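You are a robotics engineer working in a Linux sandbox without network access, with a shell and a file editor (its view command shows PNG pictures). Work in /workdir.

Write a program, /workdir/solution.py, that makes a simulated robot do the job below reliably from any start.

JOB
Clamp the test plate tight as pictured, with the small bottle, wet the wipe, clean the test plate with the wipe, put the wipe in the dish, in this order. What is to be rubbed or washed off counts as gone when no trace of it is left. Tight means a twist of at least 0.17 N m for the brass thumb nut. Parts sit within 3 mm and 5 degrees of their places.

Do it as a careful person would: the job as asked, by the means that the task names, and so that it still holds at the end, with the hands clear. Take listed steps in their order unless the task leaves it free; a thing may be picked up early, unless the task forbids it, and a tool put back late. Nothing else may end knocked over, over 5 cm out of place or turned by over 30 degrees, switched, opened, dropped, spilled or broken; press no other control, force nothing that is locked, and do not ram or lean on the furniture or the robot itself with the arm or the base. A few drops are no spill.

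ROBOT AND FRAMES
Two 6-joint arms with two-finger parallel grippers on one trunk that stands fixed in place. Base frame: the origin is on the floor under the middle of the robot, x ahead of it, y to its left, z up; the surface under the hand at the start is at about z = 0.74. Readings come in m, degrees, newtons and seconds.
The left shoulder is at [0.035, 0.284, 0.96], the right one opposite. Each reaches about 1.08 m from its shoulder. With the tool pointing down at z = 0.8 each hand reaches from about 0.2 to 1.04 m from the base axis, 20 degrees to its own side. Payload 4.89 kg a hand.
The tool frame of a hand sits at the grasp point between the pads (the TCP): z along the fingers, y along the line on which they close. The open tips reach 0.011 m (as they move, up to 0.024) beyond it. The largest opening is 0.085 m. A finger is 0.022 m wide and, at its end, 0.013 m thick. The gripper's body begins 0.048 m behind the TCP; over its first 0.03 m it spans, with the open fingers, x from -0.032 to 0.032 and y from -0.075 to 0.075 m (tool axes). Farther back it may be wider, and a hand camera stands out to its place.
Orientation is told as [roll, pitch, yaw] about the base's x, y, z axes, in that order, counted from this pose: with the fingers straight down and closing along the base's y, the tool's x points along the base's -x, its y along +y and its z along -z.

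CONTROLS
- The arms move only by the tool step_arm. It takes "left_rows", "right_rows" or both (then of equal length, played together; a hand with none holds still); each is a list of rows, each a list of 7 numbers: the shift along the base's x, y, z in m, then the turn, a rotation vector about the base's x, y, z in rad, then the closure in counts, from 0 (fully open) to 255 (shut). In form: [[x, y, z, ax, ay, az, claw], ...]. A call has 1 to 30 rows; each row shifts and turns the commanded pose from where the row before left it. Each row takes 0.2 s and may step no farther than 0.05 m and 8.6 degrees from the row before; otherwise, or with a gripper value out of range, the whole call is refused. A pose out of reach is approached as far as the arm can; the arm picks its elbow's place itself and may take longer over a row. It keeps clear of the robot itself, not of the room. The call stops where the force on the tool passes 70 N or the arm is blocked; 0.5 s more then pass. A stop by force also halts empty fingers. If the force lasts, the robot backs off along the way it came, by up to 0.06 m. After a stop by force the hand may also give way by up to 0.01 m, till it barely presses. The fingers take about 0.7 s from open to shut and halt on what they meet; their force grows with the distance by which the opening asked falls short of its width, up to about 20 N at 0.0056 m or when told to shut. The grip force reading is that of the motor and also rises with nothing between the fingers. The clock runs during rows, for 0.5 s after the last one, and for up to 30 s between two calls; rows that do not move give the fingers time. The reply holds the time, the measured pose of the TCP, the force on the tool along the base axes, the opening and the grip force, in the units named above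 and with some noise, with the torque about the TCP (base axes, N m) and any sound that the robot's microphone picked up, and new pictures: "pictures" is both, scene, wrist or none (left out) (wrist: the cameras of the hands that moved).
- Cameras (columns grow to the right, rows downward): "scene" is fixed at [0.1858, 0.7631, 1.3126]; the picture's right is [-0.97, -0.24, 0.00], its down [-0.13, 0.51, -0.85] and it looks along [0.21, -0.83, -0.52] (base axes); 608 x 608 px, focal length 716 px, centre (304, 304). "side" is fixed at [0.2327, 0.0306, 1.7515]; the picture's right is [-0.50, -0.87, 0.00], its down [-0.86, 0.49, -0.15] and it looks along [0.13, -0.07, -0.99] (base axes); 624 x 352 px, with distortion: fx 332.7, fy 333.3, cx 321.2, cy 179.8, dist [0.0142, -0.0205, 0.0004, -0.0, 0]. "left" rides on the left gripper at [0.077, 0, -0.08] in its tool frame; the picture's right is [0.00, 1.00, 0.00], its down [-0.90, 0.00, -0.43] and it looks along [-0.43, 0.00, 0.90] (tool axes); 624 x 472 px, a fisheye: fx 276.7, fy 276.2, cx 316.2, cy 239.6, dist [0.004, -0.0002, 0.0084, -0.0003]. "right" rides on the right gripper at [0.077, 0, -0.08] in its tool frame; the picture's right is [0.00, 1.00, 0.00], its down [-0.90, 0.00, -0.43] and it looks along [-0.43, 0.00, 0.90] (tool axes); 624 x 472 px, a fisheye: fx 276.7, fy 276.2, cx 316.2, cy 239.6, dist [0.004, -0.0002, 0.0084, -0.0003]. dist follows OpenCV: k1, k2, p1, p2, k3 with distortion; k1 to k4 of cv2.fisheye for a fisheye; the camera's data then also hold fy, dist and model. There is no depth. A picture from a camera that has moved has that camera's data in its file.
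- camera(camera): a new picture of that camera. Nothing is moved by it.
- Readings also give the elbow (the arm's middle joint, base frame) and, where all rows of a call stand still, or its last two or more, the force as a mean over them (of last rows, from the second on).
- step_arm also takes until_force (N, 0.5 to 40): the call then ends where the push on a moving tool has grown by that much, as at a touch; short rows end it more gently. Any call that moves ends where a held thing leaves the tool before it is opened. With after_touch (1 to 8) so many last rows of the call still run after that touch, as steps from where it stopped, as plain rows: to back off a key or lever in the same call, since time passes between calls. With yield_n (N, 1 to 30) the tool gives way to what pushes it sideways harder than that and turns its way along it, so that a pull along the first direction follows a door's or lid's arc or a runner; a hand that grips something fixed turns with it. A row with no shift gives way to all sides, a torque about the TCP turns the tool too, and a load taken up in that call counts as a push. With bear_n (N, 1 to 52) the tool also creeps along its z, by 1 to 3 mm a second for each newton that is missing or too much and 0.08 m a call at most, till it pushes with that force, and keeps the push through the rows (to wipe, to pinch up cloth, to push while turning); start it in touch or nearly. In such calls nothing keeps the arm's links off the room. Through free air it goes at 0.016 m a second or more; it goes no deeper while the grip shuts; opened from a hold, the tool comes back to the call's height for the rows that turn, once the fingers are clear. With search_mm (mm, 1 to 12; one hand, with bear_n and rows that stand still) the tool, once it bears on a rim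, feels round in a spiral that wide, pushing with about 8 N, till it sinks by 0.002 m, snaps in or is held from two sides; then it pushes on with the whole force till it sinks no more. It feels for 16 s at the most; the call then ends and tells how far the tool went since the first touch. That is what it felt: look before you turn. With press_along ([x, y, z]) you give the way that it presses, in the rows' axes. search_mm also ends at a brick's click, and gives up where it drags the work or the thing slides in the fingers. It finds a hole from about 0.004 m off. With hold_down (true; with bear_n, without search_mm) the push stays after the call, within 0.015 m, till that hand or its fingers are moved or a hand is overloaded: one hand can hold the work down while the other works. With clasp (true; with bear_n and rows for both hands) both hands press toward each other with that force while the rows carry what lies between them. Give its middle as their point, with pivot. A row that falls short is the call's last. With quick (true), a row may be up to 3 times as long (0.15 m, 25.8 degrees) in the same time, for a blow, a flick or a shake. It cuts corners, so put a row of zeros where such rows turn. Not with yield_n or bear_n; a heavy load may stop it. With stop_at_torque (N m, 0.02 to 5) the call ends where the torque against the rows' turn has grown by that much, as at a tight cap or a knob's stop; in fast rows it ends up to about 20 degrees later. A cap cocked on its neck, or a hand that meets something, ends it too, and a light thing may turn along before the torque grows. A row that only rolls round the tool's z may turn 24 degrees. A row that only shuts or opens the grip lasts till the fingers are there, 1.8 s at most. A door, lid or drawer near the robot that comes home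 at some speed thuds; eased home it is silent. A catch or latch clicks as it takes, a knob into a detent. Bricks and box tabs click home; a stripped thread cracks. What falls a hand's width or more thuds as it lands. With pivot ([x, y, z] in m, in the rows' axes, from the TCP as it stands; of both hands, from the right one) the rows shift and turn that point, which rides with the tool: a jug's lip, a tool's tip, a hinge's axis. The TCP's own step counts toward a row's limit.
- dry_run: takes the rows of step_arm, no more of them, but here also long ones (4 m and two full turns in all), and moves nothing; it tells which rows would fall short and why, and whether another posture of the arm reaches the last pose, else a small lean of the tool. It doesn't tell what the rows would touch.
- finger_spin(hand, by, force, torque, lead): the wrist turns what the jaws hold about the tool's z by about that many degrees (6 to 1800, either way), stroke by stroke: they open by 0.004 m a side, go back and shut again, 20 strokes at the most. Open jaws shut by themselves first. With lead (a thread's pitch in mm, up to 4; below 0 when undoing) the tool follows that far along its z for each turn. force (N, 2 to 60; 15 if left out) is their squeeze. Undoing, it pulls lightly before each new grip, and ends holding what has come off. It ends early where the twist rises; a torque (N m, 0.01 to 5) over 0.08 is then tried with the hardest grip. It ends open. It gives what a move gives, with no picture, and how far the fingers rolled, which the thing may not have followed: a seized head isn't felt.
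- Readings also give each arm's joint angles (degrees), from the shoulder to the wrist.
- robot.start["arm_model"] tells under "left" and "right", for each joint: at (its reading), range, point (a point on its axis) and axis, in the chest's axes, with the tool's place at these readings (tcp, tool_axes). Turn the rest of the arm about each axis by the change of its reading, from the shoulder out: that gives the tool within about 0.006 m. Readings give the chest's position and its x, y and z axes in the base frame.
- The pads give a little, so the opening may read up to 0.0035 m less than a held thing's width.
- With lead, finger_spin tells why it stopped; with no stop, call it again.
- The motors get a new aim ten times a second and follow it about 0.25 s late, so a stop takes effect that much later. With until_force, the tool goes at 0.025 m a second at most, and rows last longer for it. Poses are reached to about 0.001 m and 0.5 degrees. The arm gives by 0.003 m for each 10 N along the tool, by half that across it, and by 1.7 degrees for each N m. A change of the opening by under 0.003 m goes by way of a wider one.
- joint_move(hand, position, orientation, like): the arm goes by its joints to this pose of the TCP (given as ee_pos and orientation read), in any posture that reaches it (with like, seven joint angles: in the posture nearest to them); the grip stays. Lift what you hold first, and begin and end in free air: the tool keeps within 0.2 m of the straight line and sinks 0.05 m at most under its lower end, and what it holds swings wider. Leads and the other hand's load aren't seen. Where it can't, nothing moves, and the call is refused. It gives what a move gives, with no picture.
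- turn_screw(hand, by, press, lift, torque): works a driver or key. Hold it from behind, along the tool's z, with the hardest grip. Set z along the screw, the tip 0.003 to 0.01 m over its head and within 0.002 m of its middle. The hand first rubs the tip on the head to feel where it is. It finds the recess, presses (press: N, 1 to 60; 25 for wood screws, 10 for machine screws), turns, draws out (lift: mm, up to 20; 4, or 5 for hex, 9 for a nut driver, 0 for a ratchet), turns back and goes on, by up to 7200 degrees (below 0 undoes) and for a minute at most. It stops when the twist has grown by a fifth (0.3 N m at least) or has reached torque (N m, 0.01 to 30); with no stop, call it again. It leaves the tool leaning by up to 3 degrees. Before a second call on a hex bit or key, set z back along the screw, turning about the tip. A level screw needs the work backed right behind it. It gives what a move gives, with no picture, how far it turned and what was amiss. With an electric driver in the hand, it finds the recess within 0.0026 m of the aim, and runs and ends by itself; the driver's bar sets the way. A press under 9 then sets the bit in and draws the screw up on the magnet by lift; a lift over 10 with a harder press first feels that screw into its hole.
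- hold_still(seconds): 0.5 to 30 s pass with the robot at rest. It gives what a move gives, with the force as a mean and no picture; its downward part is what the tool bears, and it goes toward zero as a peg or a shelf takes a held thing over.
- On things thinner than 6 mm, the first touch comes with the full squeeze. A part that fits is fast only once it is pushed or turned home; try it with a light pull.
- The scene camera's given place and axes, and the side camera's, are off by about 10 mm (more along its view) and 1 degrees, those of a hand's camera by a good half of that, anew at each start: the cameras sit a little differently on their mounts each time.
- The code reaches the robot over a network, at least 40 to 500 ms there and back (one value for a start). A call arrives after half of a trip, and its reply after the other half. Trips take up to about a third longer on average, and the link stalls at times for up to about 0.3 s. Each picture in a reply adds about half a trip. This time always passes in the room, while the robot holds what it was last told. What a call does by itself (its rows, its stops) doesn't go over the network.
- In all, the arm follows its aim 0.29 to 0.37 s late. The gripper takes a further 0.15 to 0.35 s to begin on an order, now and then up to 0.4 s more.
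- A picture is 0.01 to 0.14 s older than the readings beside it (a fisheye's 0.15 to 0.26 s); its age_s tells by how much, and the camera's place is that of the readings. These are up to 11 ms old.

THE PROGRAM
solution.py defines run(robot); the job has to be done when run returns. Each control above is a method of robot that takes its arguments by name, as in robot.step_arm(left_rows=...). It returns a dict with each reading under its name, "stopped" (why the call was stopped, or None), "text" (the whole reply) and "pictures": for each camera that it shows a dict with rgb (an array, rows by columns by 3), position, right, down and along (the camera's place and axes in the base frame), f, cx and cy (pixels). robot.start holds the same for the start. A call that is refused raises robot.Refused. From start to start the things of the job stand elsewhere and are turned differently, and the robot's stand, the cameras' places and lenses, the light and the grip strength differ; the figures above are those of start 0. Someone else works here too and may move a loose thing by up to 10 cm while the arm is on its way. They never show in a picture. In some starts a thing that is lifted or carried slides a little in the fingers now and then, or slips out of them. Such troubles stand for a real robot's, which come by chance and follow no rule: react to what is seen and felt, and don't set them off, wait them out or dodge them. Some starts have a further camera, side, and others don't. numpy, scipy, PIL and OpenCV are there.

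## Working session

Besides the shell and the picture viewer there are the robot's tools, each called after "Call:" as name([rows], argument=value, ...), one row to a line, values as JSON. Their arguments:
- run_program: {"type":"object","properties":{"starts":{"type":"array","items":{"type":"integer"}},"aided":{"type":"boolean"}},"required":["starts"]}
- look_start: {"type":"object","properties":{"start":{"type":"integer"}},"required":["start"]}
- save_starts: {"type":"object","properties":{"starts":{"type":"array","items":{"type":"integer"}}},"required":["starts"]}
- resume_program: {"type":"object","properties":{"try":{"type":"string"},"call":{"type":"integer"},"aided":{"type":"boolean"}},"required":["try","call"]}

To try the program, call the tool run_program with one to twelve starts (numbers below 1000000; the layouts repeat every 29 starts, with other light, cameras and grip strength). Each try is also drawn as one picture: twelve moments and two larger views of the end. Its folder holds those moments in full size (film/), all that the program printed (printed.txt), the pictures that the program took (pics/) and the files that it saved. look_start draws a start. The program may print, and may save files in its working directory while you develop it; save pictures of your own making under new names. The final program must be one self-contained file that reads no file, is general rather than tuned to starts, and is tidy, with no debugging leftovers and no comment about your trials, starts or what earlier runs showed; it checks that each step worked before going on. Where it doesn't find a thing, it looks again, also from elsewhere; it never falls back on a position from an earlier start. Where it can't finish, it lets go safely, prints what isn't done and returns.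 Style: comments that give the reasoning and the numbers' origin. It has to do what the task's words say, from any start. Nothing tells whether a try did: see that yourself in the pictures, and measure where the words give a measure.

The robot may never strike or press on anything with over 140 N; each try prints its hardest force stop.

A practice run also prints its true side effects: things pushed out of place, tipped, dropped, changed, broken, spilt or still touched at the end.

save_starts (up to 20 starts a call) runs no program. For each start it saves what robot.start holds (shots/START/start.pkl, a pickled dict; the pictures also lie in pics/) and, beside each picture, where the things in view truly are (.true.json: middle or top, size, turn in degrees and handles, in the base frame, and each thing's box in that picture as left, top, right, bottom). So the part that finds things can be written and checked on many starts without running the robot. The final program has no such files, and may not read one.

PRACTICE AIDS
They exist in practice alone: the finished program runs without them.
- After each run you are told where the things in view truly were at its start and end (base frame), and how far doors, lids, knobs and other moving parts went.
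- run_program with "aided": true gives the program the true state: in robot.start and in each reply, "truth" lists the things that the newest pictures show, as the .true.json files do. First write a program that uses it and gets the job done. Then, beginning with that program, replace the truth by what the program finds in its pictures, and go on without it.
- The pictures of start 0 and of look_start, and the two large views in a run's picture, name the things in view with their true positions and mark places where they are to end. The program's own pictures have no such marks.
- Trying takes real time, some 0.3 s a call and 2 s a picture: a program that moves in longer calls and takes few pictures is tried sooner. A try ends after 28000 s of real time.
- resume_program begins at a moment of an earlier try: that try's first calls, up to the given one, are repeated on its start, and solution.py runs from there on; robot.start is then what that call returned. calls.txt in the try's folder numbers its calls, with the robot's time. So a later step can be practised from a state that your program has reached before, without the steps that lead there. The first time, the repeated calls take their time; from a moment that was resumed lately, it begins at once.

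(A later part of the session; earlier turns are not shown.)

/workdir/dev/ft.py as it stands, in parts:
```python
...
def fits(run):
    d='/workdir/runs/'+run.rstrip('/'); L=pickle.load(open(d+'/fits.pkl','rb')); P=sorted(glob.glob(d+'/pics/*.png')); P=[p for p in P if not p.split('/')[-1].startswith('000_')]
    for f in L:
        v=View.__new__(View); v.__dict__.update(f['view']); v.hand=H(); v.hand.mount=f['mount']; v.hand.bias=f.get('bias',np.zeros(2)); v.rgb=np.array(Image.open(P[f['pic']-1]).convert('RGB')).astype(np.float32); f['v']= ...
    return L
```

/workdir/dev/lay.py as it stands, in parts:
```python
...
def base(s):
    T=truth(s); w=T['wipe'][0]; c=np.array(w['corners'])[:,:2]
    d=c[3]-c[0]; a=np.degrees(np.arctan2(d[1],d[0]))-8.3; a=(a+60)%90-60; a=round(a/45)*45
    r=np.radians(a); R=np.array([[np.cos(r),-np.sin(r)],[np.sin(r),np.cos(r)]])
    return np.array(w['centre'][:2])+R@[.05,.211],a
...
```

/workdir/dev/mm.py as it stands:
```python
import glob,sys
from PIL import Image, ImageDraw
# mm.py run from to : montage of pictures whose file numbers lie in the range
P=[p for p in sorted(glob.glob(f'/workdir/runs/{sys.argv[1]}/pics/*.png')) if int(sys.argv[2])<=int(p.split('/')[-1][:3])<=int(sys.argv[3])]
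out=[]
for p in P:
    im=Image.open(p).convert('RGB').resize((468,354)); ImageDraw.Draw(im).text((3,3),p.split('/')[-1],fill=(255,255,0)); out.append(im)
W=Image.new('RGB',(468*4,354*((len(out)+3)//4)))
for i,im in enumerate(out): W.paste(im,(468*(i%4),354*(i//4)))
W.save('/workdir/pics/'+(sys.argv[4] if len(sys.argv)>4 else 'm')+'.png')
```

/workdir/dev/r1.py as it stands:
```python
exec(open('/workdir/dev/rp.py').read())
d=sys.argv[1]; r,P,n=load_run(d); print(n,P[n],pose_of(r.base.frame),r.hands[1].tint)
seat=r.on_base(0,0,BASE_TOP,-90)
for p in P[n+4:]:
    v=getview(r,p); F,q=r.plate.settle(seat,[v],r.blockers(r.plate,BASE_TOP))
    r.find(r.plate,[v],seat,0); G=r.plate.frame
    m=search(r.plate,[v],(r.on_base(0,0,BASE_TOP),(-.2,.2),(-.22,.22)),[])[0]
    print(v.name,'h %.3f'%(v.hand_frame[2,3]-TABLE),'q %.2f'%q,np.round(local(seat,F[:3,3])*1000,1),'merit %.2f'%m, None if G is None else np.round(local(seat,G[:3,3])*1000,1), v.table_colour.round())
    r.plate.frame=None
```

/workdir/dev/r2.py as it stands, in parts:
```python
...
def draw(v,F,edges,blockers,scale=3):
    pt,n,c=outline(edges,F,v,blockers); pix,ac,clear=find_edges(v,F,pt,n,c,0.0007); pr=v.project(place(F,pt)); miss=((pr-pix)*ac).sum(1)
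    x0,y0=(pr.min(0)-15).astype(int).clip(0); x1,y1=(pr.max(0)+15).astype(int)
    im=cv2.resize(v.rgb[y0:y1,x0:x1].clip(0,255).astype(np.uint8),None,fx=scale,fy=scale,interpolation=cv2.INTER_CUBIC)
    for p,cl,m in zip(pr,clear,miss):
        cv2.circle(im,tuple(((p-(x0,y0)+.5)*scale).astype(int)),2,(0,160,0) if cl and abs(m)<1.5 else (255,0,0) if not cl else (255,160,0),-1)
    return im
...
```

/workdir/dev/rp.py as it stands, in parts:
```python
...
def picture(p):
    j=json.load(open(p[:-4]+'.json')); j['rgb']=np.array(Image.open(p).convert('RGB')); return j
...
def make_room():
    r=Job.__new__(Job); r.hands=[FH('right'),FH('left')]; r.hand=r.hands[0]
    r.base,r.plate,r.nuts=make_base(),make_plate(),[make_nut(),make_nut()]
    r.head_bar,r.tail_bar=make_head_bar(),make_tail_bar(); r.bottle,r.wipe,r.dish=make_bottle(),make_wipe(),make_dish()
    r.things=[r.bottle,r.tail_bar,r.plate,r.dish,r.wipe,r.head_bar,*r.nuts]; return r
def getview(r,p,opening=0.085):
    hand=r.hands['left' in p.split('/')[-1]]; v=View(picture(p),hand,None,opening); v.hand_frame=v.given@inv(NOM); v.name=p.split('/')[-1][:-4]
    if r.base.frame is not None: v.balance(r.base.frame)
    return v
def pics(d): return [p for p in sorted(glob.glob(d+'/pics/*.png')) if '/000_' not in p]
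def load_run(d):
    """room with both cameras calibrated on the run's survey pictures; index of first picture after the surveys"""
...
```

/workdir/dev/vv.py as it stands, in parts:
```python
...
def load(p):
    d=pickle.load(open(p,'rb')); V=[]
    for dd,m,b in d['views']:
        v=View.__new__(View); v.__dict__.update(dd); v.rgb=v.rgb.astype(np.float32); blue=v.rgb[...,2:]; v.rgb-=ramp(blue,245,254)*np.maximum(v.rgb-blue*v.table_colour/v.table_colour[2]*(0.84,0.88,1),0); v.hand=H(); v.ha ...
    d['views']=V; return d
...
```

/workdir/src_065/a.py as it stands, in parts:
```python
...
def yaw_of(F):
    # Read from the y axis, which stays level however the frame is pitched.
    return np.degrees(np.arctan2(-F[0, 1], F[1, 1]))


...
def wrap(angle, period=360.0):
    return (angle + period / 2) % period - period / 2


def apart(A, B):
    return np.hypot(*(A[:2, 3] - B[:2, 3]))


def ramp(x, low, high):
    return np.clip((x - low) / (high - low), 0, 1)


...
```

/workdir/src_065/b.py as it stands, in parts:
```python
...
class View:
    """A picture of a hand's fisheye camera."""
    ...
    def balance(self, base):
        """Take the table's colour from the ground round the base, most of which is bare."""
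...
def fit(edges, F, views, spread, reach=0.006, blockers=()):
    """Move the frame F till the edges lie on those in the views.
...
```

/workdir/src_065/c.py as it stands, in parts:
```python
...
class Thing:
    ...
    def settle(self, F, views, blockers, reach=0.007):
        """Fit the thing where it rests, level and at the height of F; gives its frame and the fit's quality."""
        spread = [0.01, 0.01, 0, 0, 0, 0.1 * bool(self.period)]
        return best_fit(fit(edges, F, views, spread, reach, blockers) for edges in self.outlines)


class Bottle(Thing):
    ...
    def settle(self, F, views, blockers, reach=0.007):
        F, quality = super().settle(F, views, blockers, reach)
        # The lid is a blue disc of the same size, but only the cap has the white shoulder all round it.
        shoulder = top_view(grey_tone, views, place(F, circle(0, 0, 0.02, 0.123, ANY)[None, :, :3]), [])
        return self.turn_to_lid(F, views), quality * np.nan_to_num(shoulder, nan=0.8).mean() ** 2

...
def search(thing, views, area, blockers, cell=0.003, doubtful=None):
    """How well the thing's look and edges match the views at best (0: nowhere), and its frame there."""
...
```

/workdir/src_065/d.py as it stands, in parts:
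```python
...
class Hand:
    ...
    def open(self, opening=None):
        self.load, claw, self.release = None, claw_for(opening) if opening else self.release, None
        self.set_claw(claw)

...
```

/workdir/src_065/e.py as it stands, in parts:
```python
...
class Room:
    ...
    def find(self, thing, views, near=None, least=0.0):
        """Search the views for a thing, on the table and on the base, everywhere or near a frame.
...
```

```bash
cd /workdir; sed -n 1534,1719p solution.py; sed -n 1844,1884p solution.py
```

```text
class Pouring(Handling):
    """Moving the bottle, and wetting the wipe with it.  It is always set down turned as it was."""

    def __init__(self, robot):
        super().__init__(robot)
        self.shifted, self.dry, self.squirts = np.zeros(3), None, 0

    def bottle_spots(self, keep_clear, farthest=1.0):
        """Costs and frames of free spots on the table, those nearest to the bottle's own place first."""
        home = self.bottle.frame.copy()
        home[:3, 3] -= self.shifted
        around, spots = self.blocks(self.bottle), []
        for radius in (0, 0.015, 0.03, 0.06, 0.09, 0.12, 0.16, 0.2, 0.3):
            for turn in np.arange(0, 2 * np.pi, 0.02 / radius if radius else 7):
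                F = frame(radius * np.cos(turn), radius * np.sin(turn)) @ home
                x, y, _ = local(self.base.frame, F[:3, 3])
                room = gap(carried(F, self.bottle.balls), around)
                # Its foot stays on the table, whose edges run 0.11 m before the base's middle and 0.29 m to its right.
                if radius <= farthest and (radius == 0 or x > -0.08 and y > -0.26 and room > 0.006):
                    if room > -0.003 and gap(keep_clear, self.bottle.blocks(F)) > 0.012:
                        spots.append((3 * radius + 0.5 * (radius > 0.035) + 0.3 * cramped(room / 2), F))
        return sorted(spots, key=lambda spot: spot[0])[:25]

    def pours(self):
        """Costs and legs that turn the bottle over by 140 degrees, its nozzle staying over the wipe."""
        balls = np.r_[gripper_balls(0.05), carried(inv(SIDE_GRIP), self.bottle.balls[:-1])]
        around, out = self.blocks(self.bottle) + self.tall_blocks()[:1], []
        for yaw in range(-180, 180, 15):
            # The jet leaves aslant and lands 24 mm farther on.  The first pose stands back to see the wipe.
            over, leg = frame(*self.wipe.frame[:2, 3], TABLE, yaw) @ frame(-0.024), []
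            for tilt, lowest in ((0, 0.225), (30, 0.19), (60, 0.15), (90, 0.1), (115, 0.06), (140, 0.038)):
                pose = pose_of(over @ frame(0 if tilt else -0.02, 0, lowest, 0, tilt) @ frame(z=-NOZZLE) @ SIDE_GRIP)
                more = [z for z in (0, 0.01, 0.02, 0.04) if gap(swept([raised(pose, z)], balls), around) > 0.015]
                leg += [raised(pose, z) for z in more[:1]]
            if len(leg) == 6 and gap(swept(leg, balls), around) > 0.008:
                out.append((30 * more[0], leg))
        return out

    def squeeze(self, force):
        """Tighten the grip on the bottle to this force.  The pads meet it at 110 counts; the motor heeds steps of 2."""
        hand = self.hand
        while hand.grip < force and hand.claw < 134:
            hand.play([np.zeros(6)] * 3, [hand.claw + 2] * 3)

    def grasp_bottle(self, half):
        """Close on the bottle with 9 N or more, lest it swing; if asked, with just half the strength.

        The grip rises in tenths of the strength up to six tenths, then in fifths.  Five tenths
        thus leave one small step for the squirt.  At times they are skipped; then it starts anew.
        """
        hand, force = self.hand, max(9, 0.45 * self.strength)
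        hand.close([90, 110])
        self.squeeze(force)
        skipped = hand.claw
        for less in (1, 2, 3, 1, 2, 3):
            if not half or hand.grip < max(0.55 * self.strength, 13):
                break
            hand.set_claw(110)
            hand.play(np.zeros((3, 6)), [skipped - less] * 3)
            self.squeeze(force)

    def take_bottle(self, spots, pours=((0, None),)):
        """Choose a hand, a side, a way to pour and a spot, and pick up the bottle; gives the last two."""
        bottle, options = self.bottle, []
        around, fingers = self.blocks(bottle), gripper_balls(0.085)
        for side in range(-180, 180, 15):
            grip = frame(yaw=side) @ SIDE_GRIP

            def reach_in(cost, F):
                leg = [pose_of(F @ grip @ frame(z=back)) for back in (0.08, 0)]
                room = self.room_at(leg, fingers, around + bottle.blocks(F))
                return [(cost + cramped(room), leg, F)] if room > 0.001 else []

            # The open lid must not hang down into the wipe: it takes up to 20 mm more if it points ahead.
            # Pointing back, it comes close to the hand.
            lid, lid_back = np.clip(np.cos(np.radians([side, side + 180])), 0, 1)
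            for cost, take, _ in reach_in(0.3 * lid_back, bottle.frame):
                puts = sorted((put for spot in spots for put in reach_in(*spot)), key=lambda put: put[0])[:4]
                for (more, put, F), (most, pour), hand in itertools.product(puts, pours, self.hands):
                    pour = pour and [raised(pose, 0.02 * lid) for pose in pour]
                    legs = [take] + ([pour + pour[-2::-1]] if pour else []) + [put[::-1]]
                    strain = sum(hand.arm.strain(leg[0]) for leg in legs) / 2
                    total = cost + more + most + strain + (0.6 * lid if pour else 0)
                    options.append((total, hand, legs, (pour, F)))
        legs, choice = self.choose(options, [bottle])
        if legs is None:
            raise Trouble("no way to take the bottle")
        hand, (before, grip) = self.hand, legs[0]
        self.travel(before, claw=0, look=True)
        self.see_cap()
        hand.move(grip, pace=0.015)
        self.grasp_bottle(half=choice[0] is not None)
        if abs(hand.opening - 0.049) > 0.004 or hand.grip < 6:
            bottle.lose(bottle.frame)
            raise Trouble("the bottle is not between the fingers")
        hand.take(bottle)
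        hand.lift(0.02, pace=0.008)
        return choice

    def see_cap(self):
        """From the side, the cap shows if the bottle stands upright where it should."""
        view = self.last_view()
        s, h = np.meshgrid(np.arange(-0.027, 0.028, 0.002), np.arange(0.135, 0.144, 0.002))
        facing = frame(*self.bottle.frame[:3, 3], self.hand.pose[3])
        navy = navy_tone(view.colours(place(facing, np.stack([0 * s, s, h], -1)))[0])
        # The lid may show on one side of it.
        inside, beside = navy[abs(s) < 0.011].mean(), min(navy[s > 0.021].mean(), navy[s < -0.021].mean())
        if inside < 0.6 or beside > 0.55:
            self.bottle.lose(self.bottle.frame)
            raise Trouble("the bottle is not where it should be")

    def put_bottle(self, F):
        """Set the bottle down, and keep count of how far this program has moved it in all."""
        self.shifted += F[:3, 3] - self.bottle.frame[:3, 3]
        self.bottle.frame = F
        self.set_down(F)
        self.look_at(self.bottle, 0.26)
        self.shifted += self.bottle.frame[:3, 3] - F[:3, 3]

    def shift_bottle(self, needed):
        """Move the bottle out of the balls that a hand needs, and at once out of the way of the nuts."""
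        self.look_at(self.bottle, 0.26)
        spin = carried(self.base.frame, np.array([(STUD_X, y, 0.13, 0.1) for y in (-STUD_Y, STUD_Y)]))
        spots = self.bottle_spots(np.r_[needed, spin]) + [(cost + 0.7, F) for cost, F in self.bottle_spots(needed)]
        self.put_bottle(self.take_bottle(spots)[1])

    def return_bottle(self):
        if np.linalg.norm(self.shifted) > 0.035:
            self.look_at(self.bottle, 0.26)
            self.put_bottle(self.take_bottle(self.bottle_spots(np.zeros((1, 4)), 0.035))[1])

    def wipe_colours(self, view):
        """The colours of those spots on the flat wipe that a picture shows."""
        u, v = np.mgrid[-0.03:0.031:0.004, -0.03:0.031:0.004]
        hand, spots = self.hand, place(self.wipe.frame, np.stack([u, v, 0 * u + 0.004], -1))
        rgb, seen = view.colours(spots)
        if hand.load:
            body = frame(*(hand.frame @ hand.hold)[:3, 3], hand.pose[3]) @ frame(z=0.06), (0.025, 0.023, 0.06), 0
            seen &= ~hidden(spots.reshape(-1, 3), view.camera[:3, 3], [body]).reshape(seen.shape)
        if seen.mean() < 0.2:
            raise Trouble("the wipe is out of sight")
        return rgb[seen]

    def squirt(self):
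        """Turn the bottle over above the wipe and squeeze it one step harder.

        It gives 1.25 ml for each newton more, so 2.5 to 5 ml, and the wipe holds 5.
        """
        self.look_at(self.bottle, 0.26)
        self.look_at(self.wipe, 0.22)
        over_wipe = carried(self.wipe.frame, np.array([(0, 0, 0.1, 0.065)]))
        spots = self.bottle_spots(over_wipe, 0.035) + self.bottle_spots(over_wipe)
        pour, spot = self.take_bottle(spots, self.pours())
        hand = self.hand
        self.travel(pour[0], look=True, pace=0.025)
        # From here the wipe is often overexposed, which takes away a third of its tone.
        if np.mean(grey_tone(self.wipe_colours(self.last_view())) > 0.3) < 0.85:
            raise Trouble("the wipe is not under the bottle")
        hand.move(*pour[1:], pace=0.025)
        self.squeeze(max(hand.grip + 0.03 * self.strength, 0.55 * self.strength))
        self.squirts += 1
        hand.move(*pour[-2::-1], pace=0.025)
        self.put_bottle(spot)

    def wipe_shade(self, hands=None):
        """How bright the darker part of the wipe is, compared with the table."""
        shades = self.wipe_colours(self.look_at(self.wipe, 0.22, hands)).mean(1)
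        return np.percentile(shades, 25)

    def wet_wipe(self):
        """Wet the wipe, and see with the same camera that it has turned darker; soaked, it is so by 30 %."""
        self.dry = self.dry or (self.wipe_shade(), self.hand)
        while not self.squirts or self.wipe_shade([self.dry[1]]) > 0.95 * self.dry[0]:
            if self.squirts == 3:
                raise Trouble("the wipe stays dry")
            self.squirt()


# ---------------------------------------------------------------- the job

# Where the wipe is laid on the plate: midway between the bars, at the end that has no smear.
WIPE_REST = (-0.005, 0.098)


    # ----- the nuts

    def spins(self, stud, height):
        """The ways to stand over a stud, each with the half turn that finger_spin sweeps."""
        poses = [pose_of(stud @ frame(z=height, yaw=yaw)) for yaw in range(-180, 180, 15)]
        return [(0, [pose, pose + [0, 0, 0, 8, 0], pose - [0, 0, 0, 190, 0]], None) for pose in poses]

    def start_nut(self, nut, y):
        """Set a nut on a stud's tip and keep hold of it; gives the yaw at which spinning begins."""
        # Held by its upper 9 mm, so that the fingertips later pass over the plate's lip.
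        grips = [(0, frame(z=0.03, yaw=yaw), 0.025) for yaw in range(-180, 180, 15)]
        spins = self.spins(self.on_base(STUD_X, y, NUT_SEAT), 0.036)
        grip, opening, leg, _ = self.plan(nut, grips, lambda grip: spins)
        self.pick(nut, grip, opening)
        seat = frame(*self.on_base(STUD_X, y, NUT_SEAT)[:3, 3], leg[0][3] + yaw_of(self.hand.hold))
        # The thread may catch at the first touch, so a nut that rests on the tip is not lifted again.
        self.thread(seat, (0, 0, 0), STUD_TOP - NUT_SEAT, 0.003, -0.002)
        nut.frame, self.hand.load = seat @ frame(z=STUD_TOP - NUT_SEAT - 0.001), None
        return leg[0][3]

    def see_nut(self, nut, stud, view):
        """Measure how high a nut stands on this stud; its frame becomes None if it isn't there."""
        F, quality = fit(nut.edges, stud @ frame(z=0.0035), [view], [0.0003, 0.0003, 0.005], 0.006)
        nut.frame = F if quality > 0.6 else None

    def over_nut(self, nut, stud, yaw):
        """Come over a nut on its stud, measure how high it stands, and go down round it."""
        hand = self.hand
        self.travel(np.r_[stud[:2, 3], stud[2, 3] + 0.055, yaw, 0], claw=claw_for(0.037), look=True)
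        self.see_nut(nut, stud, self.last_view())
        if nut.frame is None:
            nut.lose(stud)
            raise Trouble("the nut is not on its stud")
        height = nut.frame[2, 3] - stud[2, 3]
        hand.move(at_height(hand.pose, stud[2, 3] + max(height + 0.028, 0.033)), pace=0.008)
        return height

    def fasten(self, y):
        """Set a nut on a stud and turn it till it is tight."""
        stud = self.on_base(STUD_X, y, NUT_SEAT)
        # One that has slipped out of the fingers may have stayed on the stud.
```

```bash
cd /workdir; cat > dev/r5.py <<'E'
exec(open('/workdir/dev/rp.py').read())
import collections,multiprocessing as mp
cv2.setNumThreads(1)
print=lambda *a,**k: None if str(a[0]).startswith('DBG') else __builtins__.print(*a,**k)
class H: pass
rng=np.random.default_rng(0)
PERT={'as is':(0,1,(1,1,1),0),'blur':(1.0,1,(1,1,1),0),'cool+blur+bright':(0.9,205,(1,1.014,.995),0),'bright':(0,228,None,0),'warm bright':(0.5,215,(1.19,1.02,.8),0),'dark noisy':(0.5,110,None,3.5)}
def perturb(raw,table,name):
    blur,level,cast,noise=PERT[name]; a=raw.astype(np.float32); g=np.ones(3,np.float32)
    if level!=1:
        want=level*(np.array(cast) if cast else table/table.mean()); g=(want/table).astype(np.float32)
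    if blur: a=cv2.GaussianBlur(a,(0,0),blur)
    a=a*g
    if noise: a=a+rng.normal(0,noise,a.shape).astype(np.float32)
    return a.clip(0,255).round(),np.minimum(table*g,255).astype(np.float32)
def dehue(v):
    blue=v.rgb[...,2:]; v.rgb-=ramp(blue,245,254)*np.maximum(v.rgb-blue*v.table_colour/v.table_colour[2]*(0.84,0.88,1),0)
def records(d):
    """single-view checks of a logged run: (role, thing name, fit record, raw picture)"""
    P=pics(d); log=open(d+'/dbg.txt').read(); fits=pickle.load(open(d+'/fits.pkl','rb')); out=[]; last=''
    for l in log.split('\n'):
        m=re.search(r'DBG (thread|press|plan|hold)',l)
        if m: last=m.group(1)
        m=re.search(r'\[(\d+) p(\d+) \d+s\] DBG (check|hold|nut) ?(.*?) q=(\S+)',l)
        if m and float(m.group(5))>(.3 if m.group(4)=='dish' else .5):
            by={'check':('<genexpr>',),'hold':('measure_hold',),'nut':('see_nut',)}[m.group(3)]
            c=[f for f in fits if f['call']==int(m.group(1)) and f['by'] in by and abs(f['out'][1]-float(m.group(5)))<.006]
            name=m.group(4) or 'nut'
            if c: out.append((m.group(3)+('+' if m.group(3)=='check' and last in('thread','press') and name in('plate','silver bar','red bar') else ''),name,c[0],P[int(m.group(2))-1]))
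            elif name=='bottle':
                c=[f for f in fits if f['call']==int(m.group(1)) and f['by'] in by and f['reach']==.007]
                if c: out.append(('check',name,c[0],P[int(m.group(2))-1]))
    return out
import re
def viewof(f,p,pert):
    v=View.__new__(View); vars(v).update(f['view']); v.hand=H(); v.hand.mount,v.hand.bias=f['mount'],f['bias']
    v.rgb,v.table_colour=perturb(np.array(Image.open(p).convert('RGB')),v.table_colour,pert); dehue(v); return v
r=make_room(); T={t.name:t for t in r.things}
def one(d):
    res=[]
    for role,name,f,p in records(d):
        if len(sys.argv)>1 and name not in sys.argv[1:]: continue
        t=T[name]
        if name in('nut','red bar','silver bar') and (f['edges'].shape!=t.edges.shape or not np.allclose(f['edges'],t.edges,equal_nan=True)): continue
        for pert in PERT:
            v=viewof(f,p,pert)
            F,q=t.settle(f['F'],[v],f['blockers']) if role.startswith('check') else fit(t.edges,f['F'],[v],f['spread'],f['reach'],f['blockers'])
            res.append((role+' '+name,pert,q,apart(F,f['out'][0])*1e3,p))
    return res
if __name__=='__main__':
    D=[d for k in ('053','057','058','060','061','064') for d in sorted(glob.glob(f'/workdir/runs/{k}_*')) if os.path.exists(d+'/fits.pkl')]
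    with mp.Pool(2) as pool: R=sum(pool.map(one,D,1),[])
    pickle.dump(R,open('/workdir/dev/r5.pkl','wb'))
    G=collections.defaultdict(list)
    for k,pert,q,mv,p in R: G[k,pert].append((q,mv))
    for k in sorted({k for k,_ in G}):
        lim=.75 if k.startswith('check') and 'plate' in k else .3 if 'dish' in k else .6 if k=='nut nut' else .5
        print(f'{k:18s} n={len(G[k,"as is"]):3d}',' | '.join('%.2f %2.0f%% %.1f'%(np.percentile(np.array(G[k,p])[:,0],10),100*(np.array(G[k,p])[:,0]<=lim).mean(),np.percentile(np.array(G[k,p])[:,1],95)) for p in PERT))
    print(list(PERT))
E
time timeout 570 python3 dev/r5.py
```

```text
multiprocessing.pool.RemoteTraceback: 
"""
Traceback (most recent call last):
  File "/workdir/dev/r5.py", line 41, in one
    for role,name,f,p in records(d):
                         ~~~~~~~^^^
  File "/workdir/dev/r5.py", line 29, in records
    if c: out.append((m.group(3)+('+' if m.group(3)=='check' and last in('thread','press') and name in('plate','silver bar','red bar') else ''),name,c[0],P[int(m.group(2))-1]))
                                                                                                                                                          ~^^^^^^^^^^^^^^^^^^^
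IndexError: list index out of range
"""

The above exception was the direct cause of the following exception:

Traceback (most recent call last):
  File "/workdir/dev/r5.py", line 52, in <module>
    with mp.Pool(2) as pool: R=sum(pool.map(one,D,1),[])
                                   ~~~~~~~~^^^^^^^^^
IndexError: list index out of range

real	0m53.883s
user	1m39.387s
sys	0m0.692s
```

```bash
cd /workdir; for d in runs/05[3-9]_* runs/06[0-4]_*; do [ -f $d/fits.pkl ] && echo -n "$(basename $d):$(ls $d/pics/*.png 2>/dev/null | grep -v /000_ | wc -l)/$(grep -o ' p[0-9]* ' $d/dbg.txt | tail -1 | tr -d ' ') "; done; echo; df -h /workdir | tail -1
```

```text
053_start36:0/p74 053_start38:0/p83 053_start40:0/p87 053_start41:0/p75 053_start44:0/p78 053_start45:0/p78 053_start46:0/p43 053_start50:0/p69 053_start51:0/p71 053_start53:0/p91 053_start54:0/p18 053_start57:0/p110 055_start54:0/p0 057_start59:0/p72 057_start64:0/p89 057_start66:0/p76 057_start68:0/p70 057_start75:0/p69 057_start76:0/p69 057_start77:0/p71 057_start78:0/p68 057_start81:0/p68 057_start83:0/p75 057_start85:0/p69 057_start86:0/p71 058_start1:0/p76 058_start10:0/p155 058_start13:0/p22 058_start14:0/p26 058_start19:0/p25 058_start2:0/p29 058_start22:0/p49 058_start27:0/p31 058_start6:0/p40 058_start8:0/p65 059_start1:0/p62 059_start13:0/p47 059_start14:0/p48 059_start19:0/p55 059_start2:0/p59 059_start27:0/p54 059_start6:0/p65 059_start8:0/p55 060_start102:0/p84 060_start104:0/p83 060_start112:0/p79 060_start115:0/p72 060_start87:0/p80 060_start88:0/p123 060_start89:0/p71 060_start90:0/p70 060_start91:0/p82 060_start92:0/p74 060_start93:0/p73 060_start98:0/p68 061_start35:74/p74 061_start88:72/p72 062_start35:86/p86 062_start38:95/p95 063_start0:55/p55 063_start1:117/p117 063_start104:104/p104 063_start14:58/p58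 063_start19:53/p53 063_start2:99/p99 063_start27:104/p104 063_start36:100/p100 063_start6:70/p70 063_start8:100/p100 063_start91:52/p52 063_start98:59/p59 064_start1:75/p75 064_start104:102/p102 064_start12:85/p85 064_start14:62/p62 064_start19:52/p52 064_start2:131/p131 064_start22:145/p145 064_start27:128/p128 064_start36:36/p36 064_start6:80/p80 064_start8:69/p69 064_start9:80/p80 
/dev/vda        252G  4.8G   77G   6% /
```

```bash
cd /workdir; sed -i "s/for k in ('053','057','058','060','061','064')/for k in ('061','062','063','064')/" dev/r5.py; time timeout 570 python3 dev/r5.py
```

```text
check bottle       n= 17 0.89  0% 0.5 | 0.86  0% 0.6 | 0.86  0% 0.6 | 0.88  0% 0.5 | 0.86  0% 0.5 | 0.78  0% 0.5
check nut          n=121 0.66  0% 0.0 | 0.64  1% 0.1 | 0.66  0% 0.2 | 0.68  0% 0.6 | 0.68  0% 0.6 | 0.67  2% 0.2
check plate        n= 64 0.97  0% 0.0 | 0.97  0% 0.1 | 0.97  0% 0.1 | 0.97  0% 0.1 | 0.97  0% 0.2 | 0.97  0% 0.1
check red bar      n= 32 0.95  0% 0.0 | 0.95  0% 0.0 | 0.95  0% 0.0 | 0.95  0% 0.0 | 0.95  0% 0.1 | 0.95  0% 0.1
check silver bar   n= 67 0.73  0% 0.0 | 0.71  1% 0.1 | 0.73  1% 0.3 | 0.73  0% 0.2 | 0.71  0% 0.1 | 0.75  0% 0.1
check wipe         n=  5 0.97  0% 0.0 | 0.97  0% 0.0 | 0.97  0% 0.5 | 0.97  0% 0.2 | 0.97  0% 0.4 | 0.95  0% 0.1
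check+ plate       n= 28 0.94  0% 0.0 | 0.79 11% 0.0 | 0.77  7% 0.2 | 0.81  0% 0.2 | 0.93  0% 0.3 | 0.91  0% 0.1
check+ red bar     n=  9 0.79  0% 0.0 | 0.84  0% 0.0 | 0.80  0% 0.0 | 0.79  0% 0.3 | 0.88  0% 0.3 | 0.85  0% 0.2
check+ silver bar  n= 24 0.80  0% 0.0 | 0.82  0% 0.2 | 0.73  0% 0.4 | 0.73  0% 0.3 | 0.82  0% 0.4 | 0.79  0% 0.2
hold nut           n= 82 0.89  0% 0.0 | 0.90  0% 0.0 | 0.89  0% 0.1 | 0.87  0% 0.1 | 0.87  0% 0.1 | 0.89  0% 0.1
hold plate         n= 61 0.95  0% 0.0 | 0.95  0% 0.0 | 0.81  0% 0.3 | 0.81  2% 0.3 | 0.94  2% 0.4 | 0.94  0% 0.1
hold red bar       n= 34 0.91  0% 0.0 | 0.91  0% 0.0 | 0.91  0% 0.0 | 0.91  0% 0.1 | 0.91  0% 0.1 | 0.91  0% 0.5
hold silver bar    n= 67 0.74  0% 0.0 | 0.65  0% 0.2 | 0.70  0% 0.5 | 0.76  0% 0.7 | 0.73  0% 0.2 | 0.74  0% 0.1
nut nut            n= 39 0.97  0% 0.0 | 0.93  0% 0.1 | 0.93  0% 0.1 | 0.97  0% 0.1 | 0.96  0% 0.1 | 0.91  0% 0.1
['as is', 'blur', 'cool+blur+bright', 'bright', 'warm bright', 'dark noisy']
real	1m58.988s
user	3m46.265s
sys	0m1.405s
```

```bash
cd /workdir; python3 - <<'E'
import pickle
R=pickle.load(open('/workdir/dev/r5.pkl','rb'))
for k,pert,q,mv,p in R:
    lim=.75 if k.startswith('check') and 'plate' in k else .5
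    if q<=lim+.03 or mv>1.2: print(k,pert,round(q,2),round(mv,1),p[14:])
E
grep -n "rim = rectangle(-0.1" src/*.py
for w in 0.85 0.7; do sed -i -E "s/rim = rectangle\(-0.1, 0.1, -0.075, 0.075, SHEET, [^,]*(, 0, 1\))?, 0.008\)/rim = rectangle(-0.1, 0.1, -0.075, 0.075, SHEET, (-$w, 0, 1), 0.008)/" src/*.py; grep "rim = rectangle(-0.1" src/*.py; timeout 280 python3 dev/r5.py plate; done
```

```text
hold plate bright 0.29 0.4 062_start38/pics/058_left.png
hold plate warm bright 0.29 0.8 062_start38/pics/058_left.png
check+ plate blur 0.75 0.0 062_start38/pics/074_left.png
check+ plate cool+blur+bright 0.72 0.2 062_start38/pics/074_left.png
check+ plate blur 0.75 0.0 063_start27/pics/074_left.png
check+ plate cool+blur+bright 0.75 0.1 063_start27/pics/074_left.png
check nut as is 0.52 0.0 063_start27/pics/184_right.png
check nut blur 0.52 0.1 063_start27/pics/184_right.png
check nut cool+blur+bright 0.52 0.0 063_start27/pics/184_right.png
check nut bright 0.51 0.0 063_start27/pics/184_right.png
check nut warm bright 0.52 0.0 063_start27/pics/184_right.png
hold silver bar blur 0.73 1.3 063_start6/pics/103_left.png
hold silver bar cool+blur+bright 0.69 1.2 063_start6/pics/103_left.png
hold silver bar warm bright 0.85 1.2 063_start6/pics/103_left.png
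check silver bar blur 0.41 0.1 064_start12/pics/079_left.png
check silver bar cool+blur+bright 0.45 0.3 064_start12/pics/079_left.png
check+ plate cool+blur+bright 0.77 0.1 064_start22/pics/080_left.png
check+ plate blur 0.73 0.0 064_start27/pics/071_left.png
check+ plate cool+blur+bright 0.74 0.1 064_start27/pics/071_left.png
check nut dark noisy 0.48 0.2 064_start9/pics/125_left.png
check nut dark noisy 0.49 0.2 064_start9/pics/148_left.png
check nut blur 0.49 0.0 064_start9/pics/249_right.png
check nut cool+blur+bright 0.51 0.0 064_start9/pics/249_right.png
src/c.py:144:    rim = rectangle(-0.1, 0.1, -0.075, 0.075, SHEET, BLUE, 0.008)
src/c.py:    rim = rectangle(-0.1, 0.1, -0.075, 0.075, SHEET, (-0.85, 0, 1), 0.008)
check plate        n= 64 0.97  0% 0.0 | 0.97  0% 0.1 | 0.97  0% 0.1 | 0.97  0% 0.1 | 0.97  0% 0.2 | 0.97  0% 0.1
check+ plate       n= 28 0.94  0% 0.0 | 0.93  0% 0.0 | 0.93  0% 0.2 | 0.94  0% 0.1 | 0.94  0% 0.3 | 0.95  0% 0.1
hold plate         n= 61 0.95  0% 0.0 | 0.95  0% 0.0 | 0.81  0% 0.3 | 0.80  2% 0.3 | 0.94  2% 0.4 | 0.95  2% 0.1
['as is', 'blur', 'cool+blur+bright', 'bright', 'warm bright', 'dark noisy']
src/c.py:    rim = rectangle(-0.1, 0.1, -0.075, 0.075, SHEET, (-0.7, 0, 1), 0.008)
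check plate        n= 64 0.97  0% 0.0 | 0.97  0% 0.1 | 0.97  0% 0.2 | 0.97  0% 0.1 | 0.97  0% 0.2 | 0.97  0% 0.1
check+ plate       n= 28 0.94  0% 0.0 | 0.93  0% 0.0 | 0.93  0% 0.2 | 0.94  0% 0.1 | 0.93  0% 0.3 | 0.95  0% 0.0
hold plate         n= 61 0.95  0% 0.0 | 0.94  0% 0.0 | 0.81  0% 0.3 | 0.80  2% 0.3 | 0.93  2% 0.4 | 0.95  2% 0.1
['as is', 'blur', 'cool+blur+bright', 'bright', 'warm bright', 'dark noisy']
```

```bash
cd /workdir; sed -i -E "s/\(-0.7, 0, 1\), 0.008\)/(-0.8, 0, 1), 0.008)/" src/c.py; timeout 200 python3 dev/r1.py runs/066_start521 2>&1 | grep -v DBG | head -6; cat > dev/r6.py <<'E'
import sys; A=sys.argv[1:]; sys.argv=sys.argv[:1]
exec(open('/workdir/dev/r5.py').read().split("if __name__")[0]); exec('def draw'+open('/workdir/dev/r2.py').read().split('def draw')[1].split('if __name__')[0])
ims=[]
for a in A:
    d,n,pert=a.split(':')
    for role,name,f,p in records('/workdir/runs/'+d):
        if f'/{n}_' in p:
            v=viewof(f,p,pert); t=T[name]
            F,q=t.settle(f['F'],[v],f['blockers']) if role.startswith('check') else fit(t.edges,f['F'],[v],f['spread'],f['reach'],f['blockers'])
            print(a,role,q,f['out'][1]); im=draw(v,F,t.edges,f['blockers'],2 if name!='nut' else 8); ims.append(im); break
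Hh=max(i.shape[0] for i in ims); Image.fromarray(np.hstack([np.pad(i,((0,Hh-i.shape[0]),(0,5),(0,0))) for i in ims])).save('/workdir/pics/m.png')
E
python3 dev/r6.py "062_start38:058:bright" "062_start38:058:as is" "064_start12:079:blur" "064_start9:125:as is"
```

```text
062_start38:058:bright hold 0.30736934231976565 0.9788732394366197
062_start38:058:as is hold 0.9788732394366197 0.9788732394366197
064_start12:079:blur check 0.4117552685670756 0.5656337318445134
064_start9:125:as is check 0.5398343441954788 0.5398343441954788
```

View /workdir/pics/m.png

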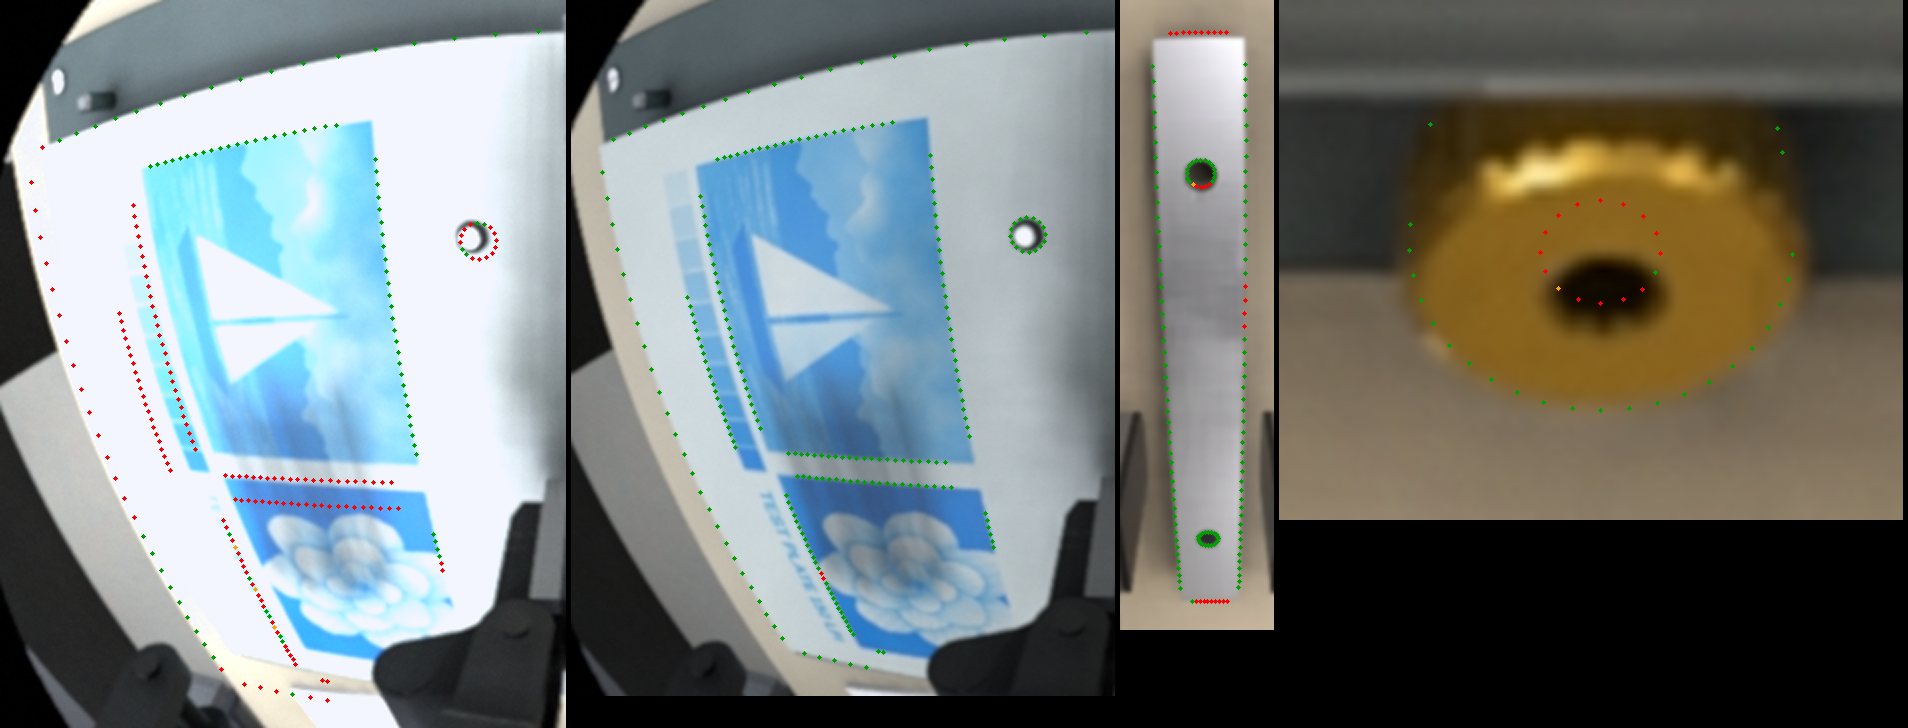

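```bash
cd /workdir; cat > dev/r7.py <<'E'
import sys; A=sys.argv[1:]; sys.argv=sys.argv[:1]
exec(open('/workdir/dev/r5.py').read().split("def records")[0])
def pview(r,p,pert):
    """view with the perturbation, balanced as the program does"""
    v=getview(r,p); hand=v.hand; raw=picture(p); raw['rgb'],_=perturb(raw['rgb'],v.table_colour,pert)
    w=View(raw,hand.p[pert],v.hand_frame,0.085); w.balance(r.base.frame); w.name=v.name; return w
def twins(r):
    for h in r.hands:
        h.p={}
        for k in PERT: g=FH(h.side); g.mount,g.bias=h.mount,h.bias; h.p[k]=g
def one(d):
    r,P,n=load_run(d); twins(r); out=[d[-3:]]; ref=None
    for pert in ('as is','cool+blur+bright','bright','warm bright','dark noisy'):
        V=[pview(r,p,pert) for p in P[:n]]
        for t in r.things: t.frame=None
        M=[]
        real=globals()['search']
        def spy(*a,**k):
            o=real(*a,**k); M.append(o[0]); return o
        globals()['search']=spy; ms=[]
        for t in r.things: M.clear(); r.find(t,V); ms.append(max(M))
        globals()['search']=real
        Fs=[t.frame for t in r.things]; ref=ref or Fs
        def off(F,i):
            if F is None: return 999
            return min(apart(F,G)*1e3+(abs(wrap(yaw_of(F)-yaw_of(G),r.things[i].period))>4 if r.things[i].period else 0)*100 for G in ([ref[i]] if i<6 else ref[6:]) if G is not None)
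        out.append(f'{pert[:9]:9s} '+' '.join('%.2f%s'%(m,'' if off(F,i)<3 else '(!%d)'%off(F,i)) for i,(m,F) in enumerate(zip(ms,Fs))))
    __builtins__.print('\n   '.join(out),flush=True)
if __name__=='__main__':
    with mp.Pool(2) as pool: pool.map(one,[d for d in sorted(glob.glob('/workdir/runs/06[56]_*')) if int(d[-3:])%2==1 or d[-3:] in('504','510','522')],1)
E
nohup python3 dev/r7.py > /tmp/r7.txt 2>&1 &
cd /workdir; python3 dev/mm.py 066_start516 45 95 m; python3 dev/mm.py 066_start520 45 95 m2; python3 -c "
from PIL import Image
a,b=[Image.open('/workdir/pics/%s.png'%n) for n in ('m','m2')]
W=Image.new('RGB',(a.width,a.height+b.height)); W.paste(a,(0,0)); W.paste(b,(0,a.height)); W.resize((W.width*3//5,W.height*3//5)).save('/workdir/pics/m.png')"
```

```text
(no output)
```

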